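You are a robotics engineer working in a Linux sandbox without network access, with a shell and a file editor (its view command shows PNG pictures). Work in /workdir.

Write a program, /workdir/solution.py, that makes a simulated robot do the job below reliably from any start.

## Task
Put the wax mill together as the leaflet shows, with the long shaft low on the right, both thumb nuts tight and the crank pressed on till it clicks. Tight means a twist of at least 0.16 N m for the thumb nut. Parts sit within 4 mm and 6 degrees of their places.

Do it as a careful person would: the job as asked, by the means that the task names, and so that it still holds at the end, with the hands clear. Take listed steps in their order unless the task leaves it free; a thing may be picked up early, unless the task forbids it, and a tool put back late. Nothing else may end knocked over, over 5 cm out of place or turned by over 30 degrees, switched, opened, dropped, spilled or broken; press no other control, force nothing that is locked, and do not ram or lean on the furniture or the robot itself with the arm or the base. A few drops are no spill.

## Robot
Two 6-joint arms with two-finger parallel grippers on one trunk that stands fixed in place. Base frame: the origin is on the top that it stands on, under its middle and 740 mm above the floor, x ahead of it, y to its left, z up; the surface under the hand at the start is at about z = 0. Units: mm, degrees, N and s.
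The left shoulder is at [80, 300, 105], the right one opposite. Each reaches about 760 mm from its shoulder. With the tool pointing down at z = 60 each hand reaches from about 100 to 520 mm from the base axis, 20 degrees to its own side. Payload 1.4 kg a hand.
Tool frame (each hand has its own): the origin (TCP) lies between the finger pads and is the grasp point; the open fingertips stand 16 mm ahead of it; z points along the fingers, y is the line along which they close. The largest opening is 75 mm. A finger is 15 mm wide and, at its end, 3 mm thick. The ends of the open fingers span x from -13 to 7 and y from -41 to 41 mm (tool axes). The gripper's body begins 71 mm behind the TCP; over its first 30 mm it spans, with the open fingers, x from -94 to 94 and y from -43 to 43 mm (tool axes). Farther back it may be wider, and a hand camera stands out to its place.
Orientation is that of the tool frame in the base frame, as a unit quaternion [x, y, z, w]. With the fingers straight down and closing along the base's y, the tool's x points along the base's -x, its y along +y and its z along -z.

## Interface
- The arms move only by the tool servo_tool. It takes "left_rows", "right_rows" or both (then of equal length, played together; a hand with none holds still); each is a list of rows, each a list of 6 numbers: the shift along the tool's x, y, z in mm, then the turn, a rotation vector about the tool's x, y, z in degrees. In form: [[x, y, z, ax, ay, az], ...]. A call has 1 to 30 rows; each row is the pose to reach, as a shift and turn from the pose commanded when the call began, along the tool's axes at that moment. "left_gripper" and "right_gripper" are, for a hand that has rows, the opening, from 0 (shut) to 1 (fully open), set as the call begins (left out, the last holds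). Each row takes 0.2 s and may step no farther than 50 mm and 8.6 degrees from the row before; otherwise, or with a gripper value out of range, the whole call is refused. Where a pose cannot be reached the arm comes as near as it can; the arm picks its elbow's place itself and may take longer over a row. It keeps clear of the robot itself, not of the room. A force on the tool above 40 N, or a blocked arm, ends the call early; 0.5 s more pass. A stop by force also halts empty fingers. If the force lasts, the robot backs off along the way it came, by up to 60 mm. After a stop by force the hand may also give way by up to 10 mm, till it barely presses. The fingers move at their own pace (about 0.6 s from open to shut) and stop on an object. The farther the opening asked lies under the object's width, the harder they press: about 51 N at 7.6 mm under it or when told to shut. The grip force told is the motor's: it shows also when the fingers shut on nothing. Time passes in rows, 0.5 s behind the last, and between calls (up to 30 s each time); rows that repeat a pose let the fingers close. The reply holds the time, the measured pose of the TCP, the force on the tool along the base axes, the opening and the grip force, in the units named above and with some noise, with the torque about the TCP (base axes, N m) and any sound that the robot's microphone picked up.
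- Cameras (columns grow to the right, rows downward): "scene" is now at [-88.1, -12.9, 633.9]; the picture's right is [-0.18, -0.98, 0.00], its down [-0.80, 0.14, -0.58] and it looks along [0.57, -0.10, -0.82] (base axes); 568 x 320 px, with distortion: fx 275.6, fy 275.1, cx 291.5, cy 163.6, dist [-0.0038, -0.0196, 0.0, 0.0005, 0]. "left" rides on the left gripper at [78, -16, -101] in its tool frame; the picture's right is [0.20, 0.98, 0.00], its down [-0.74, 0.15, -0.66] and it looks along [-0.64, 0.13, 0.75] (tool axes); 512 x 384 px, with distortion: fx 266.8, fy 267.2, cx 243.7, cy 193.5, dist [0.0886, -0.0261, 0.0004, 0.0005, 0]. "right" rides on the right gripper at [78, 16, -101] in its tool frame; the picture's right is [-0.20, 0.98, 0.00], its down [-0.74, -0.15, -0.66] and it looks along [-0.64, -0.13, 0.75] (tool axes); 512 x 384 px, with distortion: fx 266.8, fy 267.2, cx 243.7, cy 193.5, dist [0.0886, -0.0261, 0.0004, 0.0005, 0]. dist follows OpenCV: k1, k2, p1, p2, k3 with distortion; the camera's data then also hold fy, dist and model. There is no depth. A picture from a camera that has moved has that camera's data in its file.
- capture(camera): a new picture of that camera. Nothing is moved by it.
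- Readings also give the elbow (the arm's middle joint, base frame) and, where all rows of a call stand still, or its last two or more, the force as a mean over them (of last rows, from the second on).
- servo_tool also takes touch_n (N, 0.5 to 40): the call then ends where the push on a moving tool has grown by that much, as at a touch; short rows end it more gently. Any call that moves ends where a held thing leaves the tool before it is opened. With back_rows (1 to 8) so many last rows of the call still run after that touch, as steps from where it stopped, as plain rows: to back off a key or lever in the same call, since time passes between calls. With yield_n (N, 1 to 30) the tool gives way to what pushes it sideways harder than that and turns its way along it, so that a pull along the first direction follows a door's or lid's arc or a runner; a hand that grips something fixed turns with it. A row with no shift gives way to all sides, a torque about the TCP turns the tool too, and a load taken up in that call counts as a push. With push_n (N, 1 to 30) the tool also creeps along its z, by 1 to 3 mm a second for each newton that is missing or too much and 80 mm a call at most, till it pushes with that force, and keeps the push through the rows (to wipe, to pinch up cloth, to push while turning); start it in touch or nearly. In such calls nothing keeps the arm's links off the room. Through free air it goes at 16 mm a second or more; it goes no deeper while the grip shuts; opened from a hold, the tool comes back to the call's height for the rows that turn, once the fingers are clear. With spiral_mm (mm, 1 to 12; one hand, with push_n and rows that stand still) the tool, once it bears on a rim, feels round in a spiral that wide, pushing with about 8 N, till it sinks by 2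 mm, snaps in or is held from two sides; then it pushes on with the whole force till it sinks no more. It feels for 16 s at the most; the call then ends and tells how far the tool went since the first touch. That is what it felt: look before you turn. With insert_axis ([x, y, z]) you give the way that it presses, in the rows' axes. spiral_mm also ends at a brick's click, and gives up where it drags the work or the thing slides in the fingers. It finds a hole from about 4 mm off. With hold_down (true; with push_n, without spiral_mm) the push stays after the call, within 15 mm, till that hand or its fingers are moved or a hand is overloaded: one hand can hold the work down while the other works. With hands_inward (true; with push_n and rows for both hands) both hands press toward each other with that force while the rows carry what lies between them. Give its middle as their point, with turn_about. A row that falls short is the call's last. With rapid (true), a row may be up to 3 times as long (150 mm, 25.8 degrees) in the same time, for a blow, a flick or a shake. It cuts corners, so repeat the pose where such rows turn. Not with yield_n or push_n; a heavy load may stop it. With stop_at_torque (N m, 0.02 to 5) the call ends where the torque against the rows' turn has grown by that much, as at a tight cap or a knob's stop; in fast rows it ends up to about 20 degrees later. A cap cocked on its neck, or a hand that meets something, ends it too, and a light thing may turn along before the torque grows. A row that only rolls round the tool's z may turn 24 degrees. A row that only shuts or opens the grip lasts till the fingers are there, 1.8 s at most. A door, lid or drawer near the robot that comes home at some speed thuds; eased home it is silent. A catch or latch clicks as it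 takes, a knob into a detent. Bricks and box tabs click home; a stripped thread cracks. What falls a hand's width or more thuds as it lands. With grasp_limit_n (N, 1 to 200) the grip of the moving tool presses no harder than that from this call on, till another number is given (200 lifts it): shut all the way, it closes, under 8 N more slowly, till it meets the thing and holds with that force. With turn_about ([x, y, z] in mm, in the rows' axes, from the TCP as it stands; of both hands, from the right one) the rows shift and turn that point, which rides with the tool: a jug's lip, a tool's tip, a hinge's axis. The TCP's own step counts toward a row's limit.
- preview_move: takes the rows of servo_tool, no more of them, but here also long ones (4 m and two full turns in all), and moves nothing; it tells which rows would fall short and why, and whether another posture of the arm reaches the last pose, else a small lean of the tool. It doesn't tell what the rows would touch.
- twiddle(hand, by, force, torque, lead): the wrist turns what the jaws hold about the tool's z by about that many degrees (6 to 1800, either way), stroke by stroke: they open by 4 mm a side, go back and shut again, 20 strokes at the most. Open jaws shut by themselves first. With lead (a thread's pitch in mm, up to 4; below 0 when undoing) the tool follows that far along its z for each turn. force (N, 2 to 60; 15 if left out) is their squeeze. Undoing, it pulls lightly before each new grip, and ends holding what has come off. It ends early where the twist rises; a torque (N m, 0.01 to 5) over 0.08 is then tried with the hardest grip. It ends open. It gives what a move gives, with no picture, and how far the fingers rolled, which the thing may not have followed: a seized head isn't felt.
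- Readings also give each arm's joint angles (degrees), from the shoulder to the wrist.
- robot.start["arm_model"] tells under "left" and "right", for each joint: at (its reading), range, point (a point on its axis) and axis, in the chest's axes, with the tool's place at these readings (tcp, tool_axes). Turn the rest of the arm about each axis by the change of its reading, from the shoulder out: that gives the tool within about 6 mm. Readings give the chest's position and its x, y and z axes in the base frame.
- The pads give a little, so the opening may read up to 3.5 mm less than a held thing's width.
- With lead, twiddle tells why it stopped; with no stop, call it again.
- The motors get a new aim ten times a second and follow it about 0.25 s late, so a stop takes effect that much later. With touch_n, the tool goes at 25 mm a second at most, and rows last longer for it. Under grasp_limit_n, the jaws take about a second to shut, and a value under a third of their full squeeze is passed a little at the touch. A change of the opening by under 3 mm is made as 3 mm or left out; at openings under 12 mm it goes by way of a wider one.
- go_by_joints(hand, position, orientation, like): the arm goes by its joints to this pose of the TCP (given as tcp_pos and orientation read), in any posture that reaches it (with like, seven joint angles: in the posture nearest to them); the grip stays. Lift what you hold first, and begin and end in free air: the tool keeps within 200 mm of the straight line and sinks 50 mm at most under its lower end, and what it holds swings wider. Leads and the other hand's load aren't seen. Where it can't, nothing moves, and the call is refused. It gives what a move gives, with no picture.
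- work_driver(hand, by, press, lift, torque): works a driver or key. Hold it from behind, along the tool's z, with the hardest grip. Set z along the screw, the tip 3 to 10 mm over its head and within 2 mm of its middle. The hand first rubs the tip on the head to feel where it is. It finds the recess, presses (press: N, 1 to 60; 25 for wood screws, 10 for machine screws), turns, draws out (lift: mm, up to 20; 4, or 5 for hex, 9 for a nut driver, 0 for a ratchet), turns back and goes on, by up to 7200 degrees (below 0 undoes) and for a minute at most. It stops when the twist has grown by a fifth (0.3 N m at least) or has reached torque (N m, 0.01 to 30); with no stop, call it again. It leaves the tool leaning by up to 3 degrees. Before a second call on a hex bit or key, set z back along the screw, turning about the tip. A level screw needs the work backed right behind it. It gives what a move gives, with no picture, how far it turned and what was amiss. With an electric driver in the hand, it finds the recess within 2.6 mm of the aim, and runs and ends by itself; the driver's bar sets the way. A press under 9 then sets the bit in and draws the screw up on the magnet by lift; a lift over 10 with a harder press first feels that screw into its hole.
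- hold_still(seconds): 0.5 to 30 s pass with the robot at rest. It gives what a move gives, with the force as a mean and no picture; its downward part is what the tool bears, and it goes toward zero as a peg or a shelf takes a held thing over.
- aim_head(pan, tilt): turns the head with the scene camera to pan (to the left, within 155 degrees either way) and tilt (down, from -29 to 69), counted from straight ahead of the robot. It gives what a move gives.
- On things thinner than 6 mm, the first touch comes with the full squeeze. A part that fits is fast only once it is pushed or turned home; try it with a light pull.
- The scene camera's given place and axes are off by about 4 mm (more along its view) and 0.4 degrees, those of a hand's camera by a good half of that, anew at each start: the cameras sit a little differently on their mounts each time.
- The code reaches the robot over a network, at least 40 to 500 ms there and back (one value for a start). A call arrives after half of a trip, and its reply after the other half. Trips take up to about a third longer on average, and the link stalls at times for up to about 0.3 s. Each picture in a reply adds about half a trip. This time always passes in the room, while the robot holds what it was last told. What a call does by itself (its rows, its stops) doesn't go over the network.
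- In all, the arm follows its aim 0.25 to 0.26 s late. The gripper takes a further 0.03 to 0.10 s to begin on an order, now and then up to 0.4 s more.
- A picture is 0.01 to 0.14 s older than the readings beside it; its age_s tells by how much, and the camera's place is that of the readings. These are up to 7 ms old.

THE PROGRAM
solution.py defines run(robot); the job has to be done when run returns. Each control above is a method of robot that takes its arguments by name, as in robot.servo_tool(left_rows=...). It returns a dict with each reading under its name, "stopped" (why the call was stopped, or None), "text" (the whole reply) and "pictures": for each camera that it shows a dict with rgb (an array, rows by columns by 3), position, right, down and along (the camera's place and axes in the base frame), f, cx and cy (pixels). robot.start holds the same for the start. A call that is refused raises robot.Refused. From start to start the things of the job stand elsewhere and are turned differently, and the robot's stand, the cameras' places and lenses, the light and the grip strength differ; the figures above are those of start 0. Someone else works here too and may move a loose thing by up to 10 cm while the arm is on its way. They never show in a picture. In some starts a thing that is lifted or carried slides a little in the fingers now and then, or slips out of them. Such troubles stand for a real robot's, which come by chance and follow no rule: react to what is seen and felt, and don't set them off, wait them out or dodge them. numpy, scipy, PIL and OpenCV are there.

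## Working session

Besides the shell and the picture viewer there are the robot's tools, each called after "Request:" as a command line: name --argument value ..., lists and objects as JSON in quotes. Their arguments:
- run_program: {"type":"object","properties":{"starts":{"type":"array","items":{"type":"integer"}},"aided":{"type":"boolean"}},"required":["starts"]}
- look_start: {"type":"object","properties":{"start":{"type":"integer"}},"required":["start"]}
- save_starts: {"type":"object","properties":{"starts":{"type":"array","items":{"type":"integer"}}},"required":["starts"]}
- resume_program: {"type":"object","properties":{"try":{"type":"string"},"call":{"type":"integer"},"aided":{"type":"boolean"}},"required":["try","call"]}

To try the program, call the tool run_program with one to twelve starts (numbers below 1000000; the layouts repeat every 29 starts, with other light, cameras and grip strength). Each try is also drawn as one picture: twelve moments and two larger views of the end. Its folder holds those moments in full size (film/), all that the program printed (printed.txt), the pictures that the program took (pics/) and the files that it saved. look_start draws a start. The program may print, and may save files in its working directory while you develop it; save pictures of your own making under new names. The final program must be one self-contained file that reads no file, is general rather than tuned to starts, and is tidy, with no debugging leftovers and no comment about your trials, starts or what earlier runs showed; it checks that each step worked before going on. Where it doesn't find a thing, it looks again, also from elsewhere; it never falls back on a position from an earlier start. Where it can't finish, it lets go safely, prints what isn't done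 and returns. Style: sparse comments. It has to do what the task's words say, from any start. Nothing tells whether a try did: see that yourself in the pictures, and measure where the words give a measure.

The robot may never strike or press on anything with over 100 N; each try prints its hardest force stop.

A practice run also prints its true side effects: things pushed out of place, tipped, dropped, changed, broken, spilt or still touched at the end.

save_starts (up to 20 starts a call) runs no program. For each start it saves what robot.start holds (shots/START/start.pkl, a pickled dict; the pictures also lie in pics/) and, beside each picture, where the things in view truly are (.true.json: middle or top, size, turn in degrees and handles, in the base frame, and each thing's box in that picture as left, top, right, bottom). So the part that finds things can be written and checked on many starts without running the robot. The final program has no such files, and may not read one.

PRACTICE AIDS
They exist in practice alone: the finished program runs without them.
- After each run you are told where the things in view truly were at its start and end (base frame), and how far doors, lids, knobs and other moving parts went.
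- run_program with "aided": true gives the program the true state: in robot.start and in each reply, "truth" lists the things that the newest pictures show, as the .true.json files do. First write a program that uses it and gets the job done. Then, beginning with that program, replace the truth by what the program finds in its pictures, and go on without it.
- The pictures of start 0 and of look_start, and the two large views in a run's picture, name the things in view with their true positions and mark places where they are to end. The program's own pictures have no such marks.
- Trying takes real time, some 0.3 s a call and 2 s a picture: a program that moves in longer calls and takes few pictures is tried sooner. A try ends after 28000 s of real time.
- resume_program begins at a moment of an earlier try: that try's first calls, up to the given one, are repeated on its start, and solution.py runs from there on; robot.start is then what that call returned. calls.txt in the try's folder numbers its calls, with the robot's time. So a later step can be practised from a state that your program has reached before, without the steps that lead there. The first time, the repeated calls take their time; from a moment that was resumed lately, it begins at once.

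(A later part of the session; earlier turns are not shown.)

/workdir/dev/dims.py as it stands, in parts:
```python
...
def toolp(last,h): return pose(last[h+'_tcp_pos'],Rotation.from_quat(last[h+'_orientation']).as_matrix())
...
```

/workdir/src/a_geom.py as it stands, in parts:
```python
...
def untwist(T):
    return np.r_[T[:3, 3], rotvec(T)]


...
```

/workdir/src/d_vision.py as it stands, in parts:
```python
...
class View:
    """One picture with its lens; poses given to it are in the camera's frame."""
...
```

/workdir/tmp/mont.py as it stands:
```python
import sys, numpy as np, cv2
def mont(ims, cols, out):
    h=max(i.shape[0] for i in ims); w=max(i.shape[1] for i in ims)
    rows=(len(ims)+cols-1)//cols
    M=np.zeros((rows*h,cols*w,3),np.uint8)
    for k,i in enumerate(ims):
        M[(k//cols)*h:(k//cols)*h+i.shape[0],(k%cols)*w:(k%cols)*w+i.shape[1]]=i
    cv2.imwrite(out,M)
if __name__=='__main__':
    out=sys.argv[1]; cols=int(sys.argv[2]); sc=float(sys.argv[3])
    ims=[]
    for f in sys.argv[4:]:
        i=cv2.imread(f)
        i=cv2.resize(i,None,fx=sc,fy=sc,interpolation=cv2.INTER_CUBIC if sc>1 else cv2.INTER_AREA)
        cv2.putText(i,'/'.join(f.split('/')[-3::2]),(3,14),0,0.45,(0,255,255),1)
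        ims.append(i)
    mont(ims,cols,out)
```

```bash
cd /workdir && cat dev/bot.py dev/fake.py dev/dims.py dev/kfit.py
```

```text
from kin import *
import pickle
class Bot:
    def __init__(s,robot):
        s.r=robot; s.last=robot.start; s.log=[]
        s.arm={h:Arm(robot.start,h) for h in('left','right')}
        s.cmd={h:s.pose(h) for h in s.arm}
    def pose(s,h):
        return pose(Rot.from_quat(s.last[h+'_orientation']).as_matrix(),s.last[h+'_tcp_pos'])
    def q(s,h): return np.array(s.last[h+'_joint angles'])[[0,1,3,4,5,6]]
    def play(s,h,Ts,verbose=False,**kw):
        for i in range(0,len(Ts),30):
            C=np.linalg.inv(s.cmd[h]); rows=[]
            for T in Ts[i:i+30]:
                D=C@T; rows.append([float(x) for x in np.r_[D[:3,3],np.degrees(logr(D[:3,:3]))]])
            s.last=s.r.servo_tool(**{h+'_rows':rows},**kw)
            s.cmd[h]=Ts[i:i+30][-1]
            E=np.linalg.inv(s.cmd[h])@s.pose(h)
            if verbose: print(h,'cmd',np.round(s.cmd[h][:3,3],1),'err',np.round(s.pose(h)[:3,3]-s.cmd[h][:3,3],1),np.round(np.degrees(logr(E[:3,:3])),1),s.last['stopped'],s.q(h),s.last[h+'_force'],s.last[h+'_opening'])
            if s.last['stopped'] or 'out of reach' in s.last['text']:
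                print(s.last['text']); s.cmd[h]=s.pose(h); return False
        return True
    def line(s,h,T,step=30,astep=7,hold=0,**kw):
        A=s.cmd[h]; v=logr(T[:3,:3]@A[:3,:3].T); d=T[:3,3]-A[:3,3]
        n=int(max(1,np.ceil(np.linalg.norm(d)/step),np.ceil(np.degrees(np.linalg.norm(v))/astep)))
        Ts=[pose(rotv(v*k/n)@A[:3,:3],A[:3,3]+d*k/n) for k in range(1,n+1)]
        return s.play(h,Ts+[T]*hold,**kw)
    def joint(s,h,T,hold=1,**kw):
        a=s.arm[h]; q0,_=a.ik(s.cmd[h],s.q(h)); q1,m=a.ik(T)
        if m<1: print('unreachable',np.round(T[:3,3]),m,q1); return False
        n=2
        while True:
            Ts=[a.fk(q0+(q1-q0)*k/n) for k in range(n+1)]
            if all(np.linalg.norm(A[:3,3]-B[:3,3])<40 and np.linalg.norm(logr(A[:3,:3].T@B[:3,:3]))<0.135 for A,B in zip(Ts,Ts[1:])): break
            n+=1
        return s.play(h,Ts[1:]+[Ts[-1]]*hold,**kw)
    def snap(s,c):
        p=s.r.capture(camera=c)['pictures'][c]
        s.log.append(dict(cam=c,pic=p,last={k:v for k,v in s.last.items() if k!='pictures'}))
        return p
    def save(s): pickle.dump(s.log,open('log.pkl','wb'))
CAMP={'left':np.array([78,-16,-101.]),'right':np.array([78,16,-101.])}
def view(h,target,dist,yaw,pitch,roll=0,off=24):
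    """tool pose whose camera sees target at `off` degrees from the tool's z, `dist` away"""
    R=ori(yaw,pitch,roll); a=np.radians(off)
    d=np.array([-np.sin(a),-np.sign(CAMP[h][1])*0.1,np.cos(a)]); d/=np.linalg.norm(d)
    return pose(R,np.array(target)-R@(CAMP[h]+d*dist))
import sys,pickle; sys.path.insert(0,'/workdir/dev')
from kin import *
class Fake:
    class Refused(Exception): pass
    def __init__(s,n):
        s.start=pickle.load(open(f'/workdir/shots/{n}/start.pkl','rb')); s.st=dict(s.start)
        s.arm={h:Arm(s.start,h) for h in('left','right')}
        s.T={h:pose(Rot.from_quat(s.st[h+'_orientation']).as_matrix(),s.st[h+'_tcp_pos']) for h in s.arm}
    def servo_tool(s,**k):
        s.st=dict(s.st)
        for h in s.arm:
            if h+'_rows' in k:
                r=np.array(k[h+'_rows'][-1]); s.T[h]=s.T[h]@pose(rotv(np.radians(r[3:])),r[:3])
                q,m=s.arm[h].ik(s.T[h]); s.st[h+'_joint angles']=list(np.insert(q,2,0).round(1)); s.st[h+'_tcp_pos']=s.T[h][:3,3]; s.st[h+'_orientation']=Rot.from_matrix(s.T[h][:3,:3]).as_quat()
        return s.st
    def capture(s,camera): return s.st
    def __getattr__(s,n): return lambda **k:s.st
if __name__=='__main__':
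    import os; sys.path.insert(0,'/workdir'); os.chdir('/workdir/tmp'); import solution; solution.run(Fake(int(sys.argv[1])))
import sys; sys.path.insert(0,'/workdir/src'); sys.path.insert(0,'/workdir/dev'); sys.path.insert(0,'/workdir/tmp')
from d_vision import *
from mont import mont
import pickle
np.set_printoptions(linewidth=200,suppress=True,precision=2)
def toolp(last,h): return pose(last[h+'_tcp_pos'],Rotation.from_quat(last[h+'_orientation']).as_matrix())
def occl(e,v):
    if e['cam']=='scene': return []
    C=inv(v.pose)@toolp(e['last'],e['cam']); return [(s,C@T) for s,T in fingers(e['last'][e['cam']+'_opening'])]
def peaks(S,reach,pred,sig):
    s=np.arange(-2*reach,2*reach+1)/2
    pk=np.zeros_like(S,bool); pk[:,1:-1]=(S[:,1:-1]>=S[:,:-2])&(S[:,1:-1]>S[:,2:])
    sc=np.where(pk,np.minimum(S,15)*np.exp(-.5*((s-pred[:,None])/sig)**2/2),0)
    k=np.clip(sc.argmax(1),1,len(s)-2); i=np.arange(len(S)); a,b,c=S[i,k-1],S[i,k],S[i,k+1]
    off=s[k]+np.clip(.25*(a-c)/np.minimum(a-2*b+c,-1e-6),-.25,.25)
    return off,np.where(sc.max(1)>0,b**2/(b**2+25),0)
def align(v,shape,T,oc,reach=24):
    e=v.outline(shape,T,oc)
    if e is None: return T
    S=np.minimum(v.strength(e,int(reach*1.5)),15); S=ndimage.maximum_filter1d(S,5,axis=1); best=(-1,)
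    c=e['uv'].mean(0); arm=((e['uv']-c)[:,::-1]*[-1,1]*e['n']).sum(1); rad=((e['uv']-c)*e['n']).sum(1)
    g=np.array(list(itertools.product(np.arange(-reach,reach+1,1.5),np.arange(-reach,reach+1,1.5),np.radians([-3,-1.5,0,1.5,3]),[-.03,0,.03])))
    k=np.clip(np.round((g@np.c_[e['n'],arm,rad].T+int(reach*1.5))*2).astype(int),0,S.shape[1]-1)
    sc=S[np.arange(len(S)),k].mean(1); du=g[sc.argmax()]
    J=v.slopes(e,T); d=np.linalg.solve(J.T@J+np.diag([.1,.1,.1,1,1,1]),J.T@(np.c_[e['n'],arm,rad]@du))
    return T@twist(d)
def bundle(make,p,views,fixed=(),sched=((6,3),(5,2),(4,1.5),(3,1),(3,.7),(2,.5),(2,.5)),psig=2.,tsig=(20,20,20,6,6,6),free=True):
    p0=dict(p); names=[k for k in p if k not in fixed] if free else []; m=len(names)
    for reach,sig in sched:
        shape=Shape(*make(p)); dV=[]
        for k in names:
            P,R=make({**p,k:p[k]+.01}); dV.append((np.vstack([x[1] for x in P]+[x[1] for x in R])-shape.corners)*100)
        n=m+6*len(views); rows=[]
        for a,w in enumerate(views):
            v=w['v']; e=v.outline(shape,w['T'],w['oc'],3); w['e']=e
            if e is None: continue
            Jp=v.slopes(e,w['T']); J=np.zeros((len(Jp),n)); J[:,m+6*a:m+6*a+6]=Jp
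            i,j=shape.edges[e['edge'],:2].T
            for b in range(m): J[:,b]=((dV[b][i]*(1-e['t'])+dV[b][j]*e['t'])*Jp[:,:3]).sum(1)
            rows.append((J,v.strength(e,reach),e['weight']))
        J=np.vstack([r[0] for r in rows]); S=np.vstack([r[1] for r in rows]); W=np.concatenate([r[2] for r in rows]); d=np.zeros(n)
        pri=np.r_[np.full(m,1/psig**2),np.tile(1/np.square(tsig),len(views))]*4
        x0=np.r_[[p0[k]-p[k] for k in names],np.zeros(n-m)]
        for it in range(5):
            off,q=peaks(S,reach,J@d,sig); r=off-J@d; w_=W*q/(1+(r/sig)**2)**2/max(sig,.5)**2
            H=(J.T*w_)@J+np.diag(pri); d=np.linalg.solve(H,(J.T*w_)@off+pri*x0)
        for b,k in enumerate(names): p[k]+=d[b]
        for a,w in enumerate(views): w['T']=w['T']@twist(d[m+6*a:m+6*a+6])
    sd=np.sqrt(np.diag(inv(H)))*2
    print('inliers %.2f  mad %.2f'%((q*(np.abs(r)<1)).sum()/q.sum(),np.median(np.abs(r[q>.5]))),' '.join('%s=%.1f(%.1f)'%(k,p[k],sd[b]) for b,k in enumerate(names)))
    return Shape(*make(p))
def draw(v,es,sc=2,crop=None,flip=True):
    im=(255*(v.rgb[:,:,::-1]/255)**.7).astype(np.uint8); im=cv2.resize(im,None,fx=sc,fy=sc,interpolation=cv2.INTER_CUBIC)
    for e,col in zip(es,[(255,0,255),(255,255,0),(0,255,255),(255,0,0)]*3):
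        if e is None: continue
        for u in e['uv']:
            x,y=np.round((u+.5)*sc-.5).astype(int); im[y,x]=col
            if sc>1.5: im[y:y+2,x:x+1]=col
    if crop is not None:
        c=np.clip(es[0]['uv'].mean(0)-np.array(crop)/2,0,v.size-crop) if es[0] is not None else np.zeros(2); x,y=(c*sc).astype(int); im=im[y:y+int(crop[1]*sc),x:x+int(crop[0]*sc)]
    return im[::-1,::-1].copy() if flip else im
from dims import *
from kin import Arm
import io,contextlib
from scipy.optimize import least_squares
def quiet(f,*a,**k):
    with contextlib.redirect_stdout(io.StringIO()): return f(*a,**k)
def fitframe(e,F,reach=30):
    v=View(e['pic']); oc=occl(e,v); w=dict(v=v,T=align(v,FRAME,inv(v.pose)@F,oc,reach),oc=oc)
    quiet(bundle,lambda p:(FRAME.pieces,[]),{},[w],free=False,sched=((10,5),(8,4),(6,3),(4,1.5),(3,1),(2,.5),(2,.5)))
    return w
def torque(a,q):
    T,J,P=a.fk(q,True); A=J[3:].T
    # point masses: upper arm, forearm, wrist, hand
    pts=[(2,(P[1]+P[2])/2,1.2),(3,(P[2]+P[3])/2,1.0),(4,(P[3]+P[4])/2,.4),(5,P[5],.4),(6,apply(T,[-44,0,-100]),.7)]
    return np.array([sum(A[j]@np.cross(X-P[j],[0,0,-9.81*m])/1000 for n,X,m in pts if n>j) for j in range(6)])
if __name__=='__main__':
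    st=pickle.load(open('shots/2/start.pkl','rb')); L=pickle.load(open('runs/005_start2/log.pkl','rb')); F=flat(348,50)
    for h in HANDS:
        a=Arm(st,h); D=[]
        for i,e in enumerate(L):
            if e['cam']!=h or i==10: continue
            w=fitframe(e,F); q=np.array(e['last'][h+'_joint angles'])[[0,1,3,4,5,6]]
            Ct=F@inv(w['T']); Cr=w['v'].pose; T,J,P=a.fk(q,True); M=inv(T)@Cr
            d=untwist(inv(Cr)@Ct); Tt=Ct@inv(M)
            dq=np.degrees(np.linalg.solve(J,np.r_[Tt[:3,3]-T[:3,3],np.radians(rotvec(Tt@inv(T)))]))
            print(q,dq,torque(a,q),M[:3,3]); D.append((q,M,w['T'],torque(a,q)))
        def res(x,c):
            r=[]
            for q,M,T,tq in D:
                C=a.fk(q+x[:6]+c*x[12:18]*tq)@M@twist(x[6:12]); r+=list(untwist(inv(T)@inv(C)@F)*[1,1,1,4,4,4])
            return np.r_[r,x[6:9]/3,x[9:12]/.3,x[12:]/3]
        for c in(0,1):
            s=least_squares(res,np.zeros(18),args=(c,)); print(h,s.x,'rms',np.sqrt((s.fun[:-12].reshape(-1,6)**2).mean(0)))
```

```bash
cd /workdir && ls start0 start0/pics shots/0 shots/0/pics runs runs/008_start2 && cat shots/0/pics/000_scene.true.json | head -80 && cat tmp/m.py tmp/mont.py tmp/crop.py
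```

```text
runs:
002_start1
003_start2
004_start2
005_start2
006_start2
007_start2
008_start2
008_start5

runs/008_start2:
calls.txt
film
film.png
log.pkl
pics
printed.txt
solution.py

shots/0:
pics
start.pkl

shots/0/pics:
000_left.json
000_left.png
000_left.true.json
000_right.json
000_right.png
000_right.true.json
000_scene.json
000_scene.png
000_scene.true.json

start0:
pics

start0/pics:
000_left.json
000_left.png
000_right.json
000_right.png
000_scene.json
000_scene.png
{"time_s": 0.0, "things": [{"name": "copper trough", "centre": [485.0, 151.0, 23.0], "size": [116.0, 58.0, 46.0], "yaw": 81.0, "tilt": 0, "foot_top_z": [0.0, 46.0], "box": [175, 122, 223, 149]}, {"name": "long shaft roller", "centre": [268.0, 225.0, 30.0], "size": [44.0, 44.0, 191.0], "yaw": 90.0, "tilt": 90, "foot_top_z": [8.0, 52.0], "box": [124, 193, 208, 218]}, {"name": "short shaft roller", "centre": [358.0, 240.0, 30.0], "size": [44.0, 44.0, 162.0], "yaw": -90.0, "tilt": 90, "foot_top_z": [8.0, 52.0], "box": [130, 163, 196, 186]}, {"name": "bearing block", "centre": [258.0, -195.0, 15.0], "size": [27.0, 26.0, 30.0], "yaw": -16.0, "tilt": 0, "foot_top_z": [0.0, 30.0], "box": [330, 177, 342, 192]}, {"name": "bearing block", "centre": [189.0, 30.0, 15.0], "size": [27.0, 26.0, 30.0], "yaw": 56.0, "tilt": 0, "foot_top_z": [0.0, 30.0], "box": [243, 215, 259, 232]}, {"name": "bridge plate", "centre": [447.0, -315.0, 14.0], "size": [172.0, 70.0, 28.0], "yaw": 89.0, "tilt": 0, "foot_top_z": [0.0, 28.0], "box": [327, 117, 388, 142]}, {"name": "feed board", "centre": [451.0, -98.0, 6.0], "size": [168.0, 48.0, 12.0], "yaw": -106.0, "tilt": 0, "foot_top_z": [0.0, 12.0], "box": [257, 127, 315, 147]}, {"name": "thumb nut", "centre": [344.0, -466.0, 9.0], "size": [30.0, 30.0, 17.0], "yaw": -66.0, "tilt": 0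, "foot_top_z": [0.0, 17.0], "box": [412, 142, 418, 152]}, {"name": "mill crank", "centre": [311.0, -293.0, 13.0], "size": [84.0, 26.0, 74.0], "yaw": -27.0, "tilt": 90, "foot_top_z": [0.0, 26.0], "box": [349, 150, 381, 175]}, {"name": "leaflet", "centre": [634.0, -271.0, 133.0], "size": [420.0, 193.0, 265.0], "yaw": -95.0, "tilt": 0, "foot_top_z": [0.0, 265.0], "box": [259, 3, 403, 115]}]}import sys; sys.path.insert(0,'/workdir/tmp')
from mont import *
import pickle
# m.py run cols scale idx...
run=sys.argv[1]; cols=int(sys.argv[2]); sc=float(sys.argv[3])
L=pickle.load(open(run+'/log.pkl','rb'))
idx=eval(sys.argv[4]) if len(sys.argv)>4 else range(len(L))
ims=[]
for i in idx:
    im=L[i]['pic']['rgb'][:,:,::-1]
    if L[i]['cam']!='scene': im=im[::-1,::-1]
    im=(255*(im/255.)**0.75).astype(np.uint8)
    im=cv2.resize(im,None,fx=sc,fy=sc,interpolation=cv2.INTER_CUBIC if sc>1 else cv2.INTER_AREA)
    cv2.putText(im,str(i),(3,16),0,0.6,(0,255,255),1); ims.append(im)
mont(ims,cols,'/workdir/tmp/a.png')
import sys, numpy as np, cv2
def mont(ims, cols, out):
    h=max(i.shape[0] for i in ims); w=max(i.shape[1] for i in ims)
    rows=(len(ims)+cols-1)//cols
    M=np.zeros((rows*h,cols*w,3),np.uint8)
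    for k,i in enumerate(ims):
        M[(k//cols)*h:(k//cols)*h+i.shape[0],(k%cols)*w:(k%cols)*w+i.shape[1]]=i
    cv2.imwrite(out,M)
if __name__=='__main__':
    out=sys.argv[1]; cols=int(sys.argv[2]); sc=float(sys.argv[3])
    ims=[]
    for f in sys.argv[4:]:
        i=cv2.imread(f)
        i=cv2.resize(i,None,fx=sc,fy=sc,interpolation=cv2.INTER_CUBIC if sc>1 else cv2.INTER_AREA)
        cv2.putText(i,'/'.join(f.split('/')[-3::2]),(3,14),0,0.45,(0,255,255),1)
        ims.append(i)
    mont(ims,cols,out)
import sys; sys.path.insert(0,'/workdir/tmp')
from mont import *
import pickle
# crop.py run cols scale idx x0 x1 y0 y1 (in rotated image)
run=sys.argv[1]; cols=int(sys.argv[2]); sc=float(sys.argv[3])
L=pickle.load(open(run+'/log.pkl','rb')); x0,x1,y0,y1=map(int,sys.argv[5:9])
ims=[]
for i in eval(sys.argv[4]):
    im=L[i]['pic']['rgb'][::-1,::-1,::-1][y0:y1,x0:x1]
    im=(255*(im/255.)**0.7).astype(np.uint8)
    im=cv2.resize(im,None,fx=sc,fy=sc,interpolation=cv2.INTER_CUBIC)
    cv2.putText(im,str(i),(3,16),0,0.6,(0,255,255),1); ims.append(im)
mont(ims,cols,'/workdir/tmp/a.png')
```

View /workdir/start0/pics/000_scene.png

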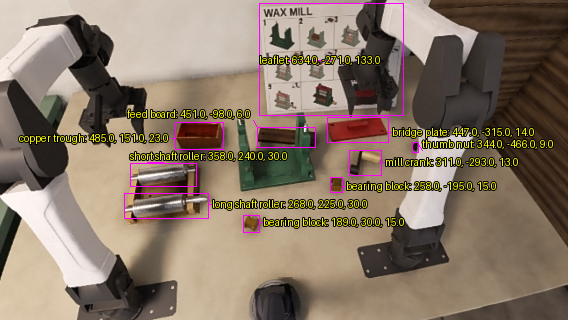

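```bash
cd /workdir && for r in runs/*; do echo $r $(ls $r/pics | wc -l) $(ls $r | tr '\n' ' '); done; python3 tmp/m.py runs/006_start2 5 0.75; cp tmp/a.png tmp/b.png; python3 - <<'E'
import pickle
for r in ['003_start2','004_start2','005_start2','006_start2']:
    try:
        L=pickle.load(open('runs/'+r+'/log.pkl','rb')); print(r,len(L),[e['cam'][0] for e in L])
    except Exception as e: print(r,e)
E
```

```text
runs/002_start1 6 pics
runs/003_start2 26 calls.txt film film.png pics printed.txt solution.py
runs/004_start2 26 calls.txt film film.png log.pkl pics printed.txt solution.py
runs/005_start2 50 calls.txt film film.png log.pkl pics printed.txt solution.py
runs/006_start2 64 calls.txt film film.png log.pkl pics printed.txt solution.py
runs/007_start2 38 calls.txt film film.png log.pkl pics printed.txt solution.py
runs/008_start2 14 calls.txt film film.png log.pkl pics printed.txt solution.py
runs/008_start5 14 calls.txt film film.png log.pkl pics printed.txt solution.py
003_start2 [Errno 2] No such file or directory: 'runs/003_start2/log.pkl'
004_start2 10 ['r', 'r', 'r', 'r', 'r', 'r', 'r', 'r', 'r', 'r']
005_start2 22 ['r', 'r', 'r', 'r', 'r', 'r', 'r', 'r', 'r', 'r', 'r', 'l', 'l', 'l', 'l', 'l', 'l', 'l', 'l', 'l', 'l', 'l']
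006_start2 29 ['r', 'r', 'r', 'r', 'r', 'r', 'r', 'r', 'r', 'r', 'r', 'r', 'r', 'r', 'r', 'r', 'l', 'l', 'l', 'l', 'l', 'l', 'l', 'l', 'l', 'l', 'l', 'l', 'l']
```

View /workdir/tmp/b.png

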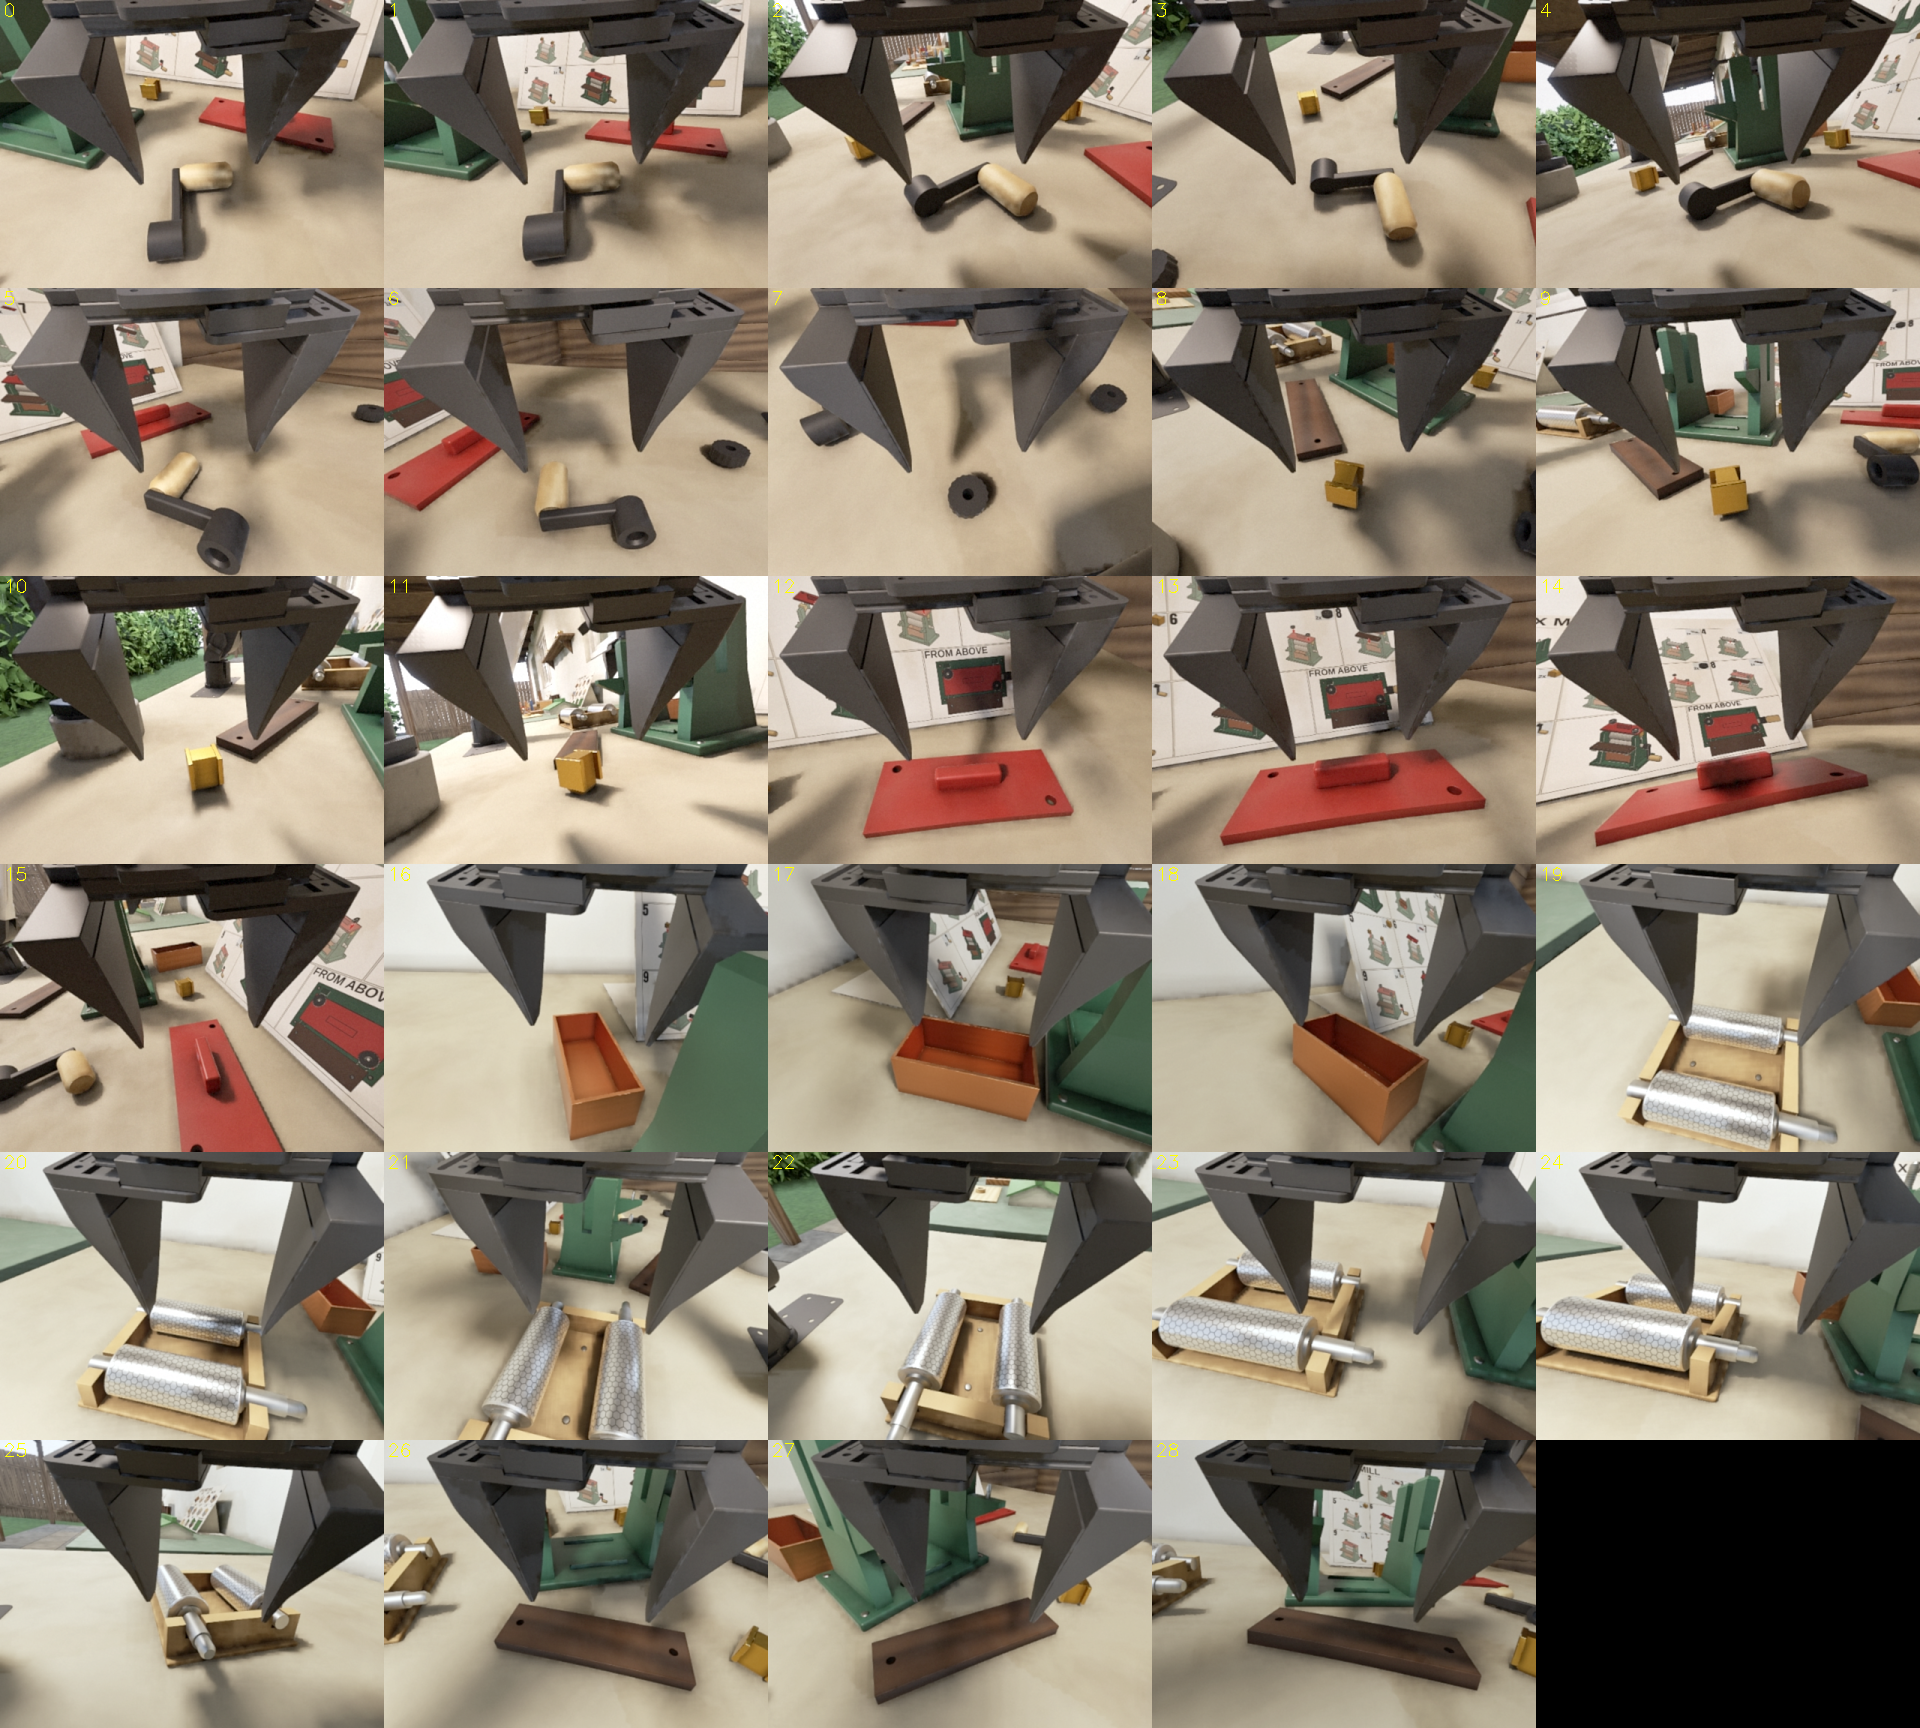

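```bash
cd /workdir && python3 tmp/m.py runs/004_start2 4 0.9; cp tmp/a.png tmp/b.png; ls -t tmp | head -40
```

```text
b.png
a.png
t.py
parts.pkl
frame.pkl
rect.py
pairs.pkl
tri.py
crop.py
log.pkl
m.py
mont.py
```

View /workdir/tmp/b.png

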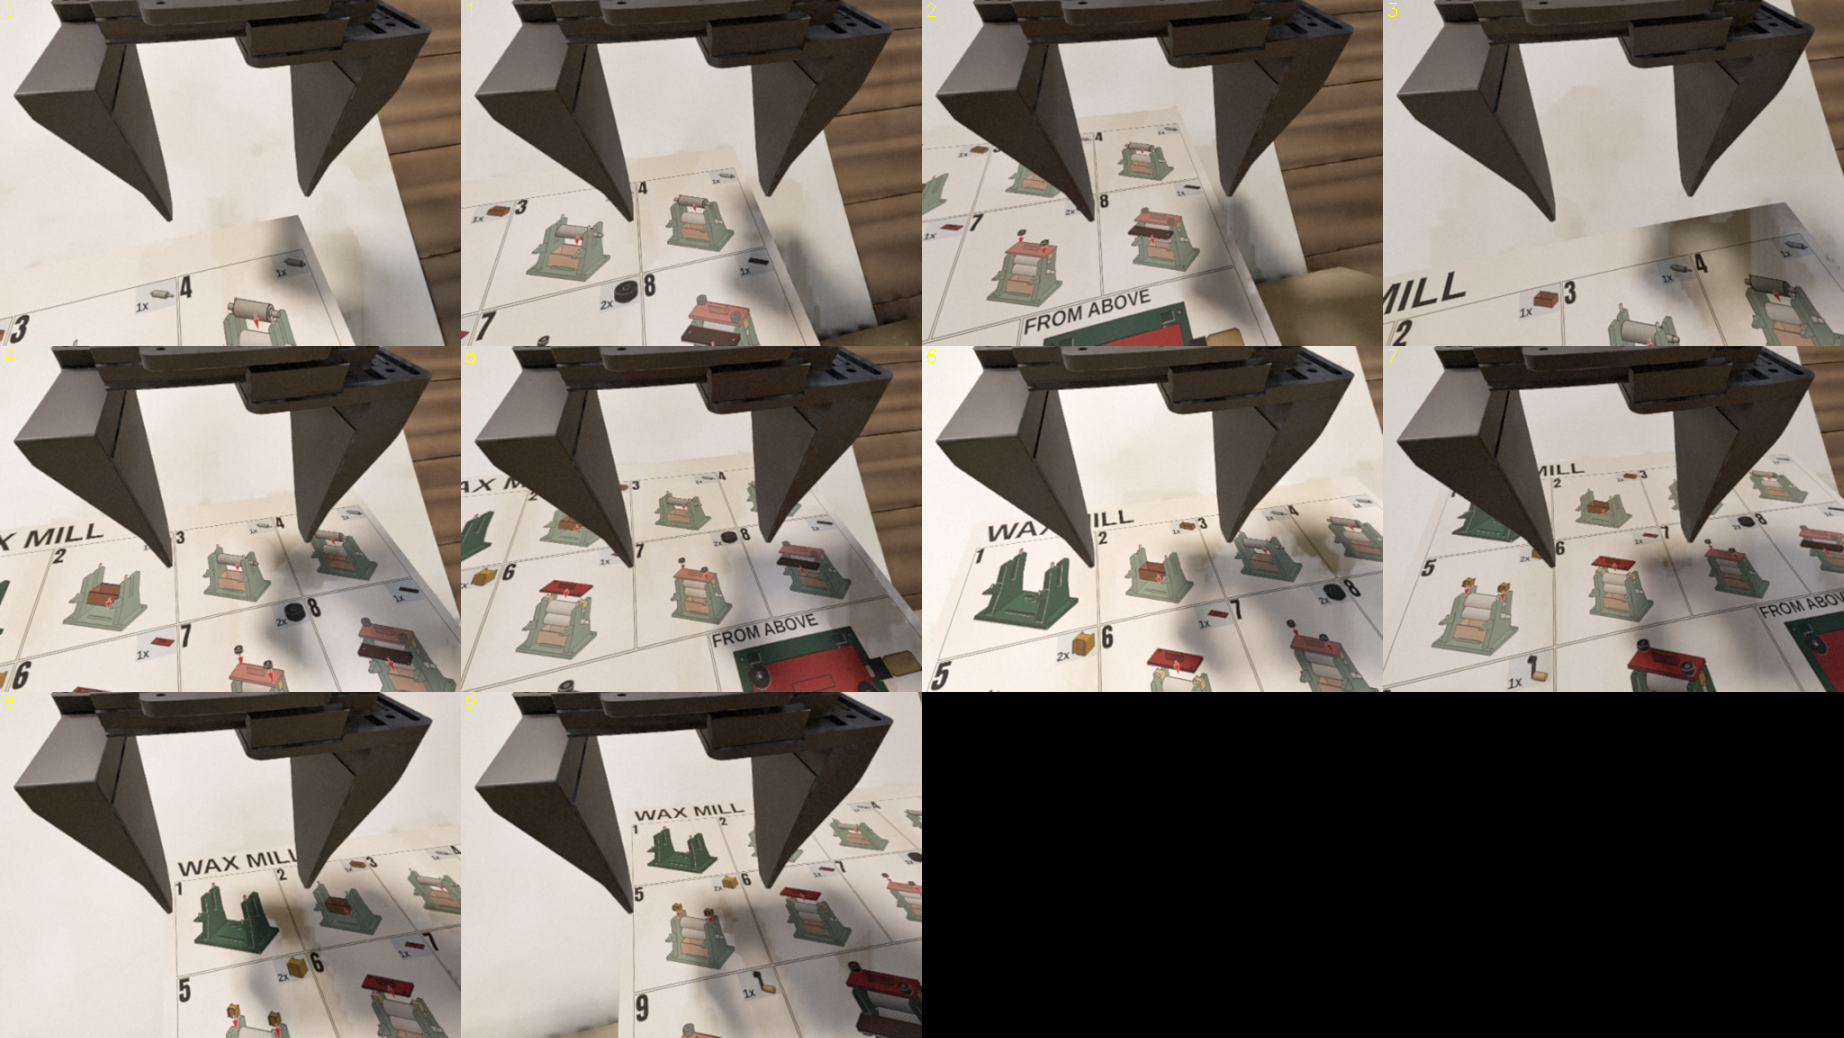

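```bash
cd /workdir && python3 - <<'E'
import pickle,numpy as np
np.set_printoptions(suppress=True,linewidth=200,precision=4)
for n in (0,7):
    st=pickle.load(open(f'shots/{n}/start.pkl','rb'))
    print({k:v for k,v in st.items() if k not in('pictures','arm_model','text')})
    for h in('left','right') if n==0 else ('right',):
        for k,v in st['arm_model'][h].items(): print(h,k,v)
print(st['pictures']['scene'].keys())
E
grep -v "^time\|^ *$" runs/008_start2/printed.txt | tail -40 | cut -c1-260; head -20 runs/008_start2/calls.txt | cut -c1-200
```

```text
{'stopped': None, 'time_s': 0.0, 'left_tcp_pos': [397.5, 297.9, 133.9], 'left_orientation': [-0.002, 1.0, -0.002, -0.001], 'left_force': [-0.7, -0.7, -0.1], 'left_wrist_torque': [-0.01, -0.01, 0.0], 'left_opening': 75.0, 'left_gripper_force': 0.1, 'left_joint angles': [0.2, 24.9, 0.0, 72.0, 83.1, 89.8, 0.4], 'left_elbow': [190.9, 298.8, 344.0], 'right_tcp_pos': [397.0, -297.8, 131.6], 'right_orientation': [0.002, 1.0, 0.002, -0.002], 'right_force': [-1.0, -0.3, 0.1], 'right_wrist_torque': [-0.02, -0.02, -0.02], 'right_opening': 75.0, 'right_gripper_force': 0.0, 'right_joint angles': [0.2, 24.9, 0.0, 72.7, 82.6, 89.8, 0.4], 'right_elbow': [191.0, -300.0, 344.8], 'chest position': [-0.1, -0.0, 105.0], 'chest axes': [[1.0, 0.0, 0.0], [0.0, 1.0, 0.0], [0.0, 0.0, 1.0]], 'head pan, tilt': [-10.2, 54.8]}
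left at [0.24, 24.94, 0.0, 72.01, 83.12, 89.84, 0.4]
left range [[-148.0, 173.0], [-88.0, 118.0], [0.0, 0.0], [2.0, 175.0], [-88.0, 88.0], [2.0, 178.0], [-118.0, 118.0]]
left point [[60.0, 300.0, -40.9], [80.0, 299.9, 0.0], [80.0, 299.9, 0.0], [191.3, 299.4, 239.4], [441.8, 298.3, 269.3], [481.2, 298.2, 195.2], [441.7, 298.3, 160.0]]
left axis [[0.0, 0.0, -1.0], [0.0043, 1.0, 0.0], [0.0, 0.0, 0.0], [0.0043, 1.0, 0.0], [0.0043, 1.0, 0.0], [1.0, -0.0043, -0.0014], [0.0014, 0.0028, 1.0]]
left slides [False, False, False, False, False, False, False]
left tcp [397.5, 297.8, 29.0]
left tool_axes [[-1.0, -0.0028, 0.0014], [-0.0028, 1.0, -0.0028], [-0.0014, -0.0028, -1.0]]
right at [0.19, 24.87, 0.0, 72.69, 82.59, 89.77, 0.39]
right range [[-148.0, 173.0], [-88.0, 118.0], [0.0, 0.0], [2.0, 175.0], [-88.0, 88.0], [2.0, 178.0], [-118.0, 118.0]]
right point [[60.0, -300.0, -40.9], [80.0, -299.9, 0.0], [80.0, -299.9, 0.0], [191.0, -299.6, 239.6], [441.8, -298.7, 266.8], [481.1, -298.6, 192.7], [441.5, -298.6, 157.5]]
right axis [[0.0, 0.0, 1.0], [-0.0032, 1.0, 0.0], [0.0, 0.0, 0.0], [-0.0032, 1.0, 0.0], [-0.0032, 1.0, 0.0], [-1.0, -0.0032, 0.0027], [-0.0027, 0.004, -1.0]]
right slides [False, False, False, False, False, False, False]
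right tcp [397.1, -297.9, 26.6]
right tool_axes [[-1.0, 0.0037, 0.0027], [0.0037, 1.0, 0.004], [-0.0027, 0.004, -1.0]]
{'stopped': None, 'time_s': 0.0, 'left_tcp_pos': [396.7, 297.8, 132.4], 'left_orientation': [-0.002, 1.0, -0.002, -0.002], 'left_force': [0.1, 0.2, 0.7], 'left_wrist_torque': [-0.01, -0.02, -0.02], 'left_opening': 75.0, 'left_gripper_force': 0.0, 'left_joint angles': [0.3, 24.9, 0.0, 72.5, 82.8, 89.8, 0.4], 'left_elbow': [191.0, 298.9, 344.9], 'right_tcp_pos': [398.7, -298.2, 130.9], 'right_orientation': [0.002, 1.0, 0.001, 0.002], 'right_force': [-0.9, -0.7, 0.6], 'right_wrist_torque': [0.06, -0.01, -0.01], 'right_opening': 75.0, 'right_gripper_force': 0.1, 'right_joint angles': [0.2, 24.9, 0.0, 72.8, 82.1, 89.9, 0.4], 'right_elbow': [191.1, -300.0, 344.0], 'chest position': [0.1, 0.2, 105.0], 'chest axes': [[1.0, 0.0, 0.0], [0.0, 1.0, 0.0], [0.0, 0.0, 1.0]], 'head pan, tilt': [-6.5, 56.8]}
right at [0.2, 24.9, 0.0, 72.78, 82.14, 89.87, 0.38]
right range [[-148.0, 173.0], [-88.0, 118.0], [0.0, 0.0], [2.0, 175.0], [-88.0, 88.0], [2.0, 178.0], [-118.0, 118.0]]
right point [[60.0, -300.0, -40.9], [80.0, -299.9, 0.0], [80.0, -299.9, 0.0], [191.2, -299.5, 239.5], [442.0, -298.7, 266.2], [481.7, -298.6, 192.3], [442.3, -298.6, 156.9]]
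right axis [[0.0, 0.0, 1.0], [-0.0034, 1.0, 0.0], [0.0, 0.0, 0.0], [-0.0034, 1.0, 0.0], [-0.0034, 1.0, 0.0], [-1.0, -0.0034, -0.0031], [0.0031, 0.0022, -1.0]]
right slides [False, False, False, False, False, False, False]
right tcp [398.7, -298.2, 25.8]
right tool_axes [[-1.0, 0.0033, -0.0031], [0.0033, 1.0, 0.0022], [0.0031, 0.0022, -1.0]]
dict_keys(['position', 'right', 'down', 'along', 'f', 'cx', 'cy', 'fy', 'dist', 'model', 'age_s', 'rgb'])
left_tcp_pos: [398.6, 297.5, 131.3]
left_orientation: [-0.001, 1.0, -0.002, 0.001]
left_force: [-0.2, 1.3, 0.0]
left_wrist_torque: [0.03, 0.01, -0.01]
left_opening: 75.0
left_gripper_force: 0.2
left_joint angles: [0.3, 25.0, 0.0, 72.6, 82.4, 89.8, 0.4]
left_elbow: [192.0, 298.9, 344.1]
right_tcp_pos: [326.2, -329.8, 17.4]
right_orientation: [0.001, 0.997, 0.001, 0.079]
right_force: [-0.3, 0.8, 1.1]
right_wrist_torque: [0.01, -0.01, -0.04]
right_opening: 0.0
right_gripper_force: 0.0
right_joint angles: [-6.0, 5.4, 0.0, 123.3, 42.4, 89.0, -5.8]
right_elbow: [105.1, -305.1, 368.0]
right joints allow a turn about the tool's z of: [130.0, -120.0]
chest position: [0.3, -0.0, 105.0]
chest axes: [[1.0, 0.0, 0.0], [0.0, 1.0, 0.0], [0.0, 0.0, 1.0]]
head pan, tilt: [-5.0, 50.0]
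stops so far: 2, the hardest at 51 N
stopped in row 8 (right hand): the force on the tool changed by as much as was asked; the commanded pose now lies on the row's line, as far along as the tool got
[ 326.2 -329.8   17.4] [-0.3, 0.8, 1.1]
[ 326.2 -329.8   17.4] [0.4, -0.1, 1.1]
[ 325.8 -329.5   16.3] [0.7, -0.4, 11.9] , 0.09, -0.02]
right_opening: 0.0
right_gripper_force: 0.0
right_joint angles: [-5.9, 5.6, 0.0, 123.3, 42.3, 89.0, -5.8]
right_elbow: [105.1, -305.1, 368.0]
right joints allow a turn about the tool's z of: [130.0, -120.0]
chest position: [0.3, -0.0, 105.0]
chest axes: [[1.0, 0.0, 0.0001], [0.0, 1.0, -0.0001], [-0.0001, 0.0001, 1.0]]
head pan, tilt: [-5.0, 50.0]
stops so far: 2, the hardest at 51 N
[ 325.8 -329.5   16.3] [1.4, -0.3, 12.6]
[ 2.1 -0.8 -4.5  0.   0.4 -0.1]
t 160.6263837814331 73.8
3 pics 3.7836501598358154
20 s 33.940131425857544
5 previews 3.2096810340881348 {'stopped': None, 'text': 'right hand would fall short: row 1 (row 1: joint 4 at its end (1 is at the shoulder); short by 16.0 mm and 0.0 degrees; no clear posture reaches the last pose from here; it does with the tool turned by [
1 2.0 s servo_tool
2 3.0 s servo_tool
3 3.9 s servo_tool
4 5.0 s servo_tool
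5 6.2 s servo_tool
6 7.3 s servo_tool
7 8.4 s servo_tool
8 9.5 s servo_tool
9 10.4 s servo_tool
10 11.3 s servo_tool
11 12.4 s servo_tool
12 13.5 s servo_tool
13 14.7 s servo_tool
14 15.8 s servo_tool
15 16.9 s servo_tool
16 18.0 s servo_tool
17 19.1 s servo_tool
18 20.2 s servo_tool
19 21.3 s servo_tool
20 22.5 s servo_tool
```

```bash
cd /workdir && cat > src/e_arm.py <<'E'
from d_vision import *


# ---------------------------------------------------------------- arm geometry

UPPER_ARM, FOREARM, ELBOW_BEND, WRIST_LINK = 264.0, 252.3, 13.76, 74.1
SHOULDER = np.array([20.0, 105.0])
TCP_OFFSET = np.array([44.2, 0, 166.2])
JOINT_LOW, JOINT_HIGH = np.array([[-146, -88, 2, -88, -88, -118], [146, 118, 175, 88, 88, 118]])


def spins(axis, angles):
    """Poses turned about one of the axes by each of the angles."""
    a = np.radians(angles)
    i, j = (axis + 1) % 3, (axis + 2) % 3
    T = np.tile(np.eye(4), np.shape(a) + (1, 1))
    T[..., i, i] = T[..., j, j] = np.cos(a)
    T[..., j, i], T[..., i, j] = np.sin(a), -np.sin(a)
    return T


def forward(base, q):
    """The tool's pose, and the places of shoulder, elbow and the two wrist joints."""
    tilt = np.cumsum(q[..., 1:4], -1)
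    a = np.radians(tilt - [0, ELBOW_BEND, 0])
    links = np.stack([np.sin(a), np.cos(a)], -1) * [[UPPER_ARM], [FOREARM], [WRIST_LINK]]
    r, z = np.moveaxis(SHOULDER + np.cumsum(np.insert(links, 0, 0, -2), -2), -1, 0)
    pan = np.radians(q[..., :1])
    joints = np.stack([base[0] + r * np.cos(pan), base[1] + r * np.sin(pan), z], -1)
    T = spins(2, q[..., 0]) @ spins(1, tilt[..., 2]) @ spins(0, q[..., 4]) @ spins(2, q[..., 5])
    T[..., :3, 3] = joints[..., 3, :] + T[..., :3, :3] @ TCP_OFFSET
    return T, joints


def backward(base, T):
    """Joint angles of tool poses, and the room in degrees that is left to the nearest limit."""
    x, y, z = np.moveaxis(T[..., :3, 3] - T[..., :3, :3] @ TCP_OFFSET - [*base, 0], -1, 0)
    pan = np.arctan2(y, x)
    c, s = np.cos(pan)[..., None], np.sin(pan)[..., None]
    out, across = c * T[..., 0, :3] + s * T[..., 1, :3], c * T[..., 1, :3] - s * T[..., 0, :3]
    tilt = np.arctan2(out[..., 2], T[..., 2, 2]) % (2 * np.pi)
    radius = np.hypot(x, y)
    r, z = radius - WRIST_LINK * np.sin(tilt) - SHOULDER[0], z - WRIST_LINK * np.cos(tilt) - SHOULDER[1]
    cosine = (r * r + z * z - UPPER_ARM ** 2 - FOREARM ** 2) / (2 * UPPER_ARM * FOREARM)
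    bend = np.arccos(np.clip(cosine, -1, 1))
    lift = np.arctan2(r, z) - np.arctan2(FOREARM * np.sin(bend), UPPER_ARM + FOREARM * np.cos(bend))
    q = np.degrees(np.stack([pan, lift, bend, tilt - lift - bend, -np.arcsin(np.clip(across[..., 2], -1, 1)),
                             np.arctan2(across[..., 0], across[..., 1])], -1))
    q += np.array([0, 0, ELBOW_BEND, -ELBOW_BEND, 0, 0])
    room = np.minimum(q - JOINT_LOW, JOINT_HIGH - q).min(-1)
    unusual = np.minimum(np.minimum(np.degrees(bend) - 20, (radius - 60) / 3), 76 - np.abs(q[..., 4]))
    return q, np.minimum(room, unusual)
E
cat > tmp/t.py <<'E'
import sys; sys.path.insert(0,'/workdir/src'); sys.path.insert(0,'/workdir/dev')
from e_arm import *
from dims import toolp
import pickle,json,glob
np.set_printoptions(linewidth=200,suppress=True,precision=2)
for r in ('005','006'):
  L=pickle.load(open(f'runs/{r}_start2/log.pkl','rb'))
  for e in L[::4]:
    h=e['cam']; s=1 if h=='right' else -1; b=(60,-300*s); T=toolp(e['last'],h); q,m=backward(b,T)
    qr=np.array(e['last'][h+'_joint angles'])[[0,1,3,4,5,6]]-[0,0,0,0,90,0]; qr*=[s,1,1,1,s,s]
    print(q-qr,round(m),np.abs(forward(b,q)[0]-T).max().round(5),forward(b,q)[1][1]-e['last'][h+'_elbow'], untwist(inv(T)@View(e['pic']).pose))
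print(L[0]['pic']['right'],L[0]['pic']['position'])
z=set()
for f in glob.glob('shots/*/pics/000_scene.true.json'):
    for t in json.load(open(f))['things']: z.add((t['name'],t['foot_top_z'][0]))
print(z)
E
python3 tmp/t.py; python3 tmp/mont.py tmp/a.png 3 1.1 shots/{1,3,4,7,11,16}/pics/000_scene.png
```

```text
[ 0.03  0.07 -0.12  0.05  0.02  0.12] 20 0.0 [-0.18 -0.1  -0.66] [  77.69   14.64 -101.12  -29.62  -36.27   96.69]
[-0.    0.07 -0.11  0.09 -0.1   0.04] 45 0.0 [ 0.66  0.5  -0.09] [  77.78   14.97 -100.13  -29.6   -36.24   96.73]
[ 0.08  0.08 -0.08 -0.02  0.01  0.01] 7 0.0 [-0.21  0.09 -0.06] [  78.5    15.11 -100.94  -29.48  -36.24   96.78]
[ 0.02  0.01  0.04 -0.08  0.12  0.13] 16 0.0 [ 0.56 -0.22 -0.49] [ 78.44 -16.7  -99.93 -34.45 -27.89  74.59]
[-0.2   0.   -0.07  0.1  -0.21 -0.08] 38 0.0 [ 0.2  0.1 -0.1] [ 78.68 -16.14 -99.81 -34.47 -28.02  74.57]
[-0.07  0.03 -0.07  0.04 -0.05 -0.05] 22 0.0 [0.4  0.48 0.06] [  78.42  -16.02 -100.1   -34.44  -27.98   74.66]
[ 0.02 -0.02 -0.05  0.03 -0.    0.05] 31 0.0 [-0.15 -0.4  -0.18] [  77.7    14.93 -100.59  -29.47  -36.15   96.74]
[-0.04 -0.05 -0.06  0.02  0.02  0.07] 30 0.0 [0.09 0.19 0.34] [  78.17   15.24 -101.14  -29.51  -36.12   96.76]
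[-0.04  0.06 -0.06  0.04 -0.05 -0.06] 33 0.0 [0.18 0.45 0.18] [  78.25   15.09 -100.64  -29.47  -36.28   96.75]
[-0.    0.08 -0.12  0.01 -0.   -0.11] 25 0.0 [ 0.25 -0.11  0.49] [  77.45   15.71 -100.71  -29.44  -36.26   96.79]
[-0.02  0.04 -0.1   0.09 -0.03  0.05] 31 0.0 [-0.37  0.53 -0.03] [ 78.24 -16.44 -99.75 -34.34 -27.94  74.61]
[ 0.01 -0.08  0.06  0.01  0.03 -0.05] 27 0.0 [-0.57 -0.53 -0.4 ] [  78.19  -16.5  -100.13  -34.34  -27.9    74.67]
[ 0.05  0.03  0.04 -0.04 -0.06  0.05] 32 0.0 [-0.26  0.45 -0.1 ] [  78.45  -16.36 -100.13  -34.29  -27.94   74.64]
[ 0.14 -0.04  0.05 -0.09  0.08  0.14] 34 0.0 [-0.43  0.57  0.19] [  78.39  -16.45 -100.2   -34.4   -27.93   74.68]
[-0.31  0.95  0.03] [ 179.  -211.1  168. ]
{('thumb nut', 0.0), ('bearing block', 0.0), ('leaflet', 0.0), ('long shaft roller', 8.0), ('copper trough', 0.0), ('feed board', 0.0), ('mill crank', 0.0), ('bridge plate', 0.0), ('short shaft roller', 8.0)}
```

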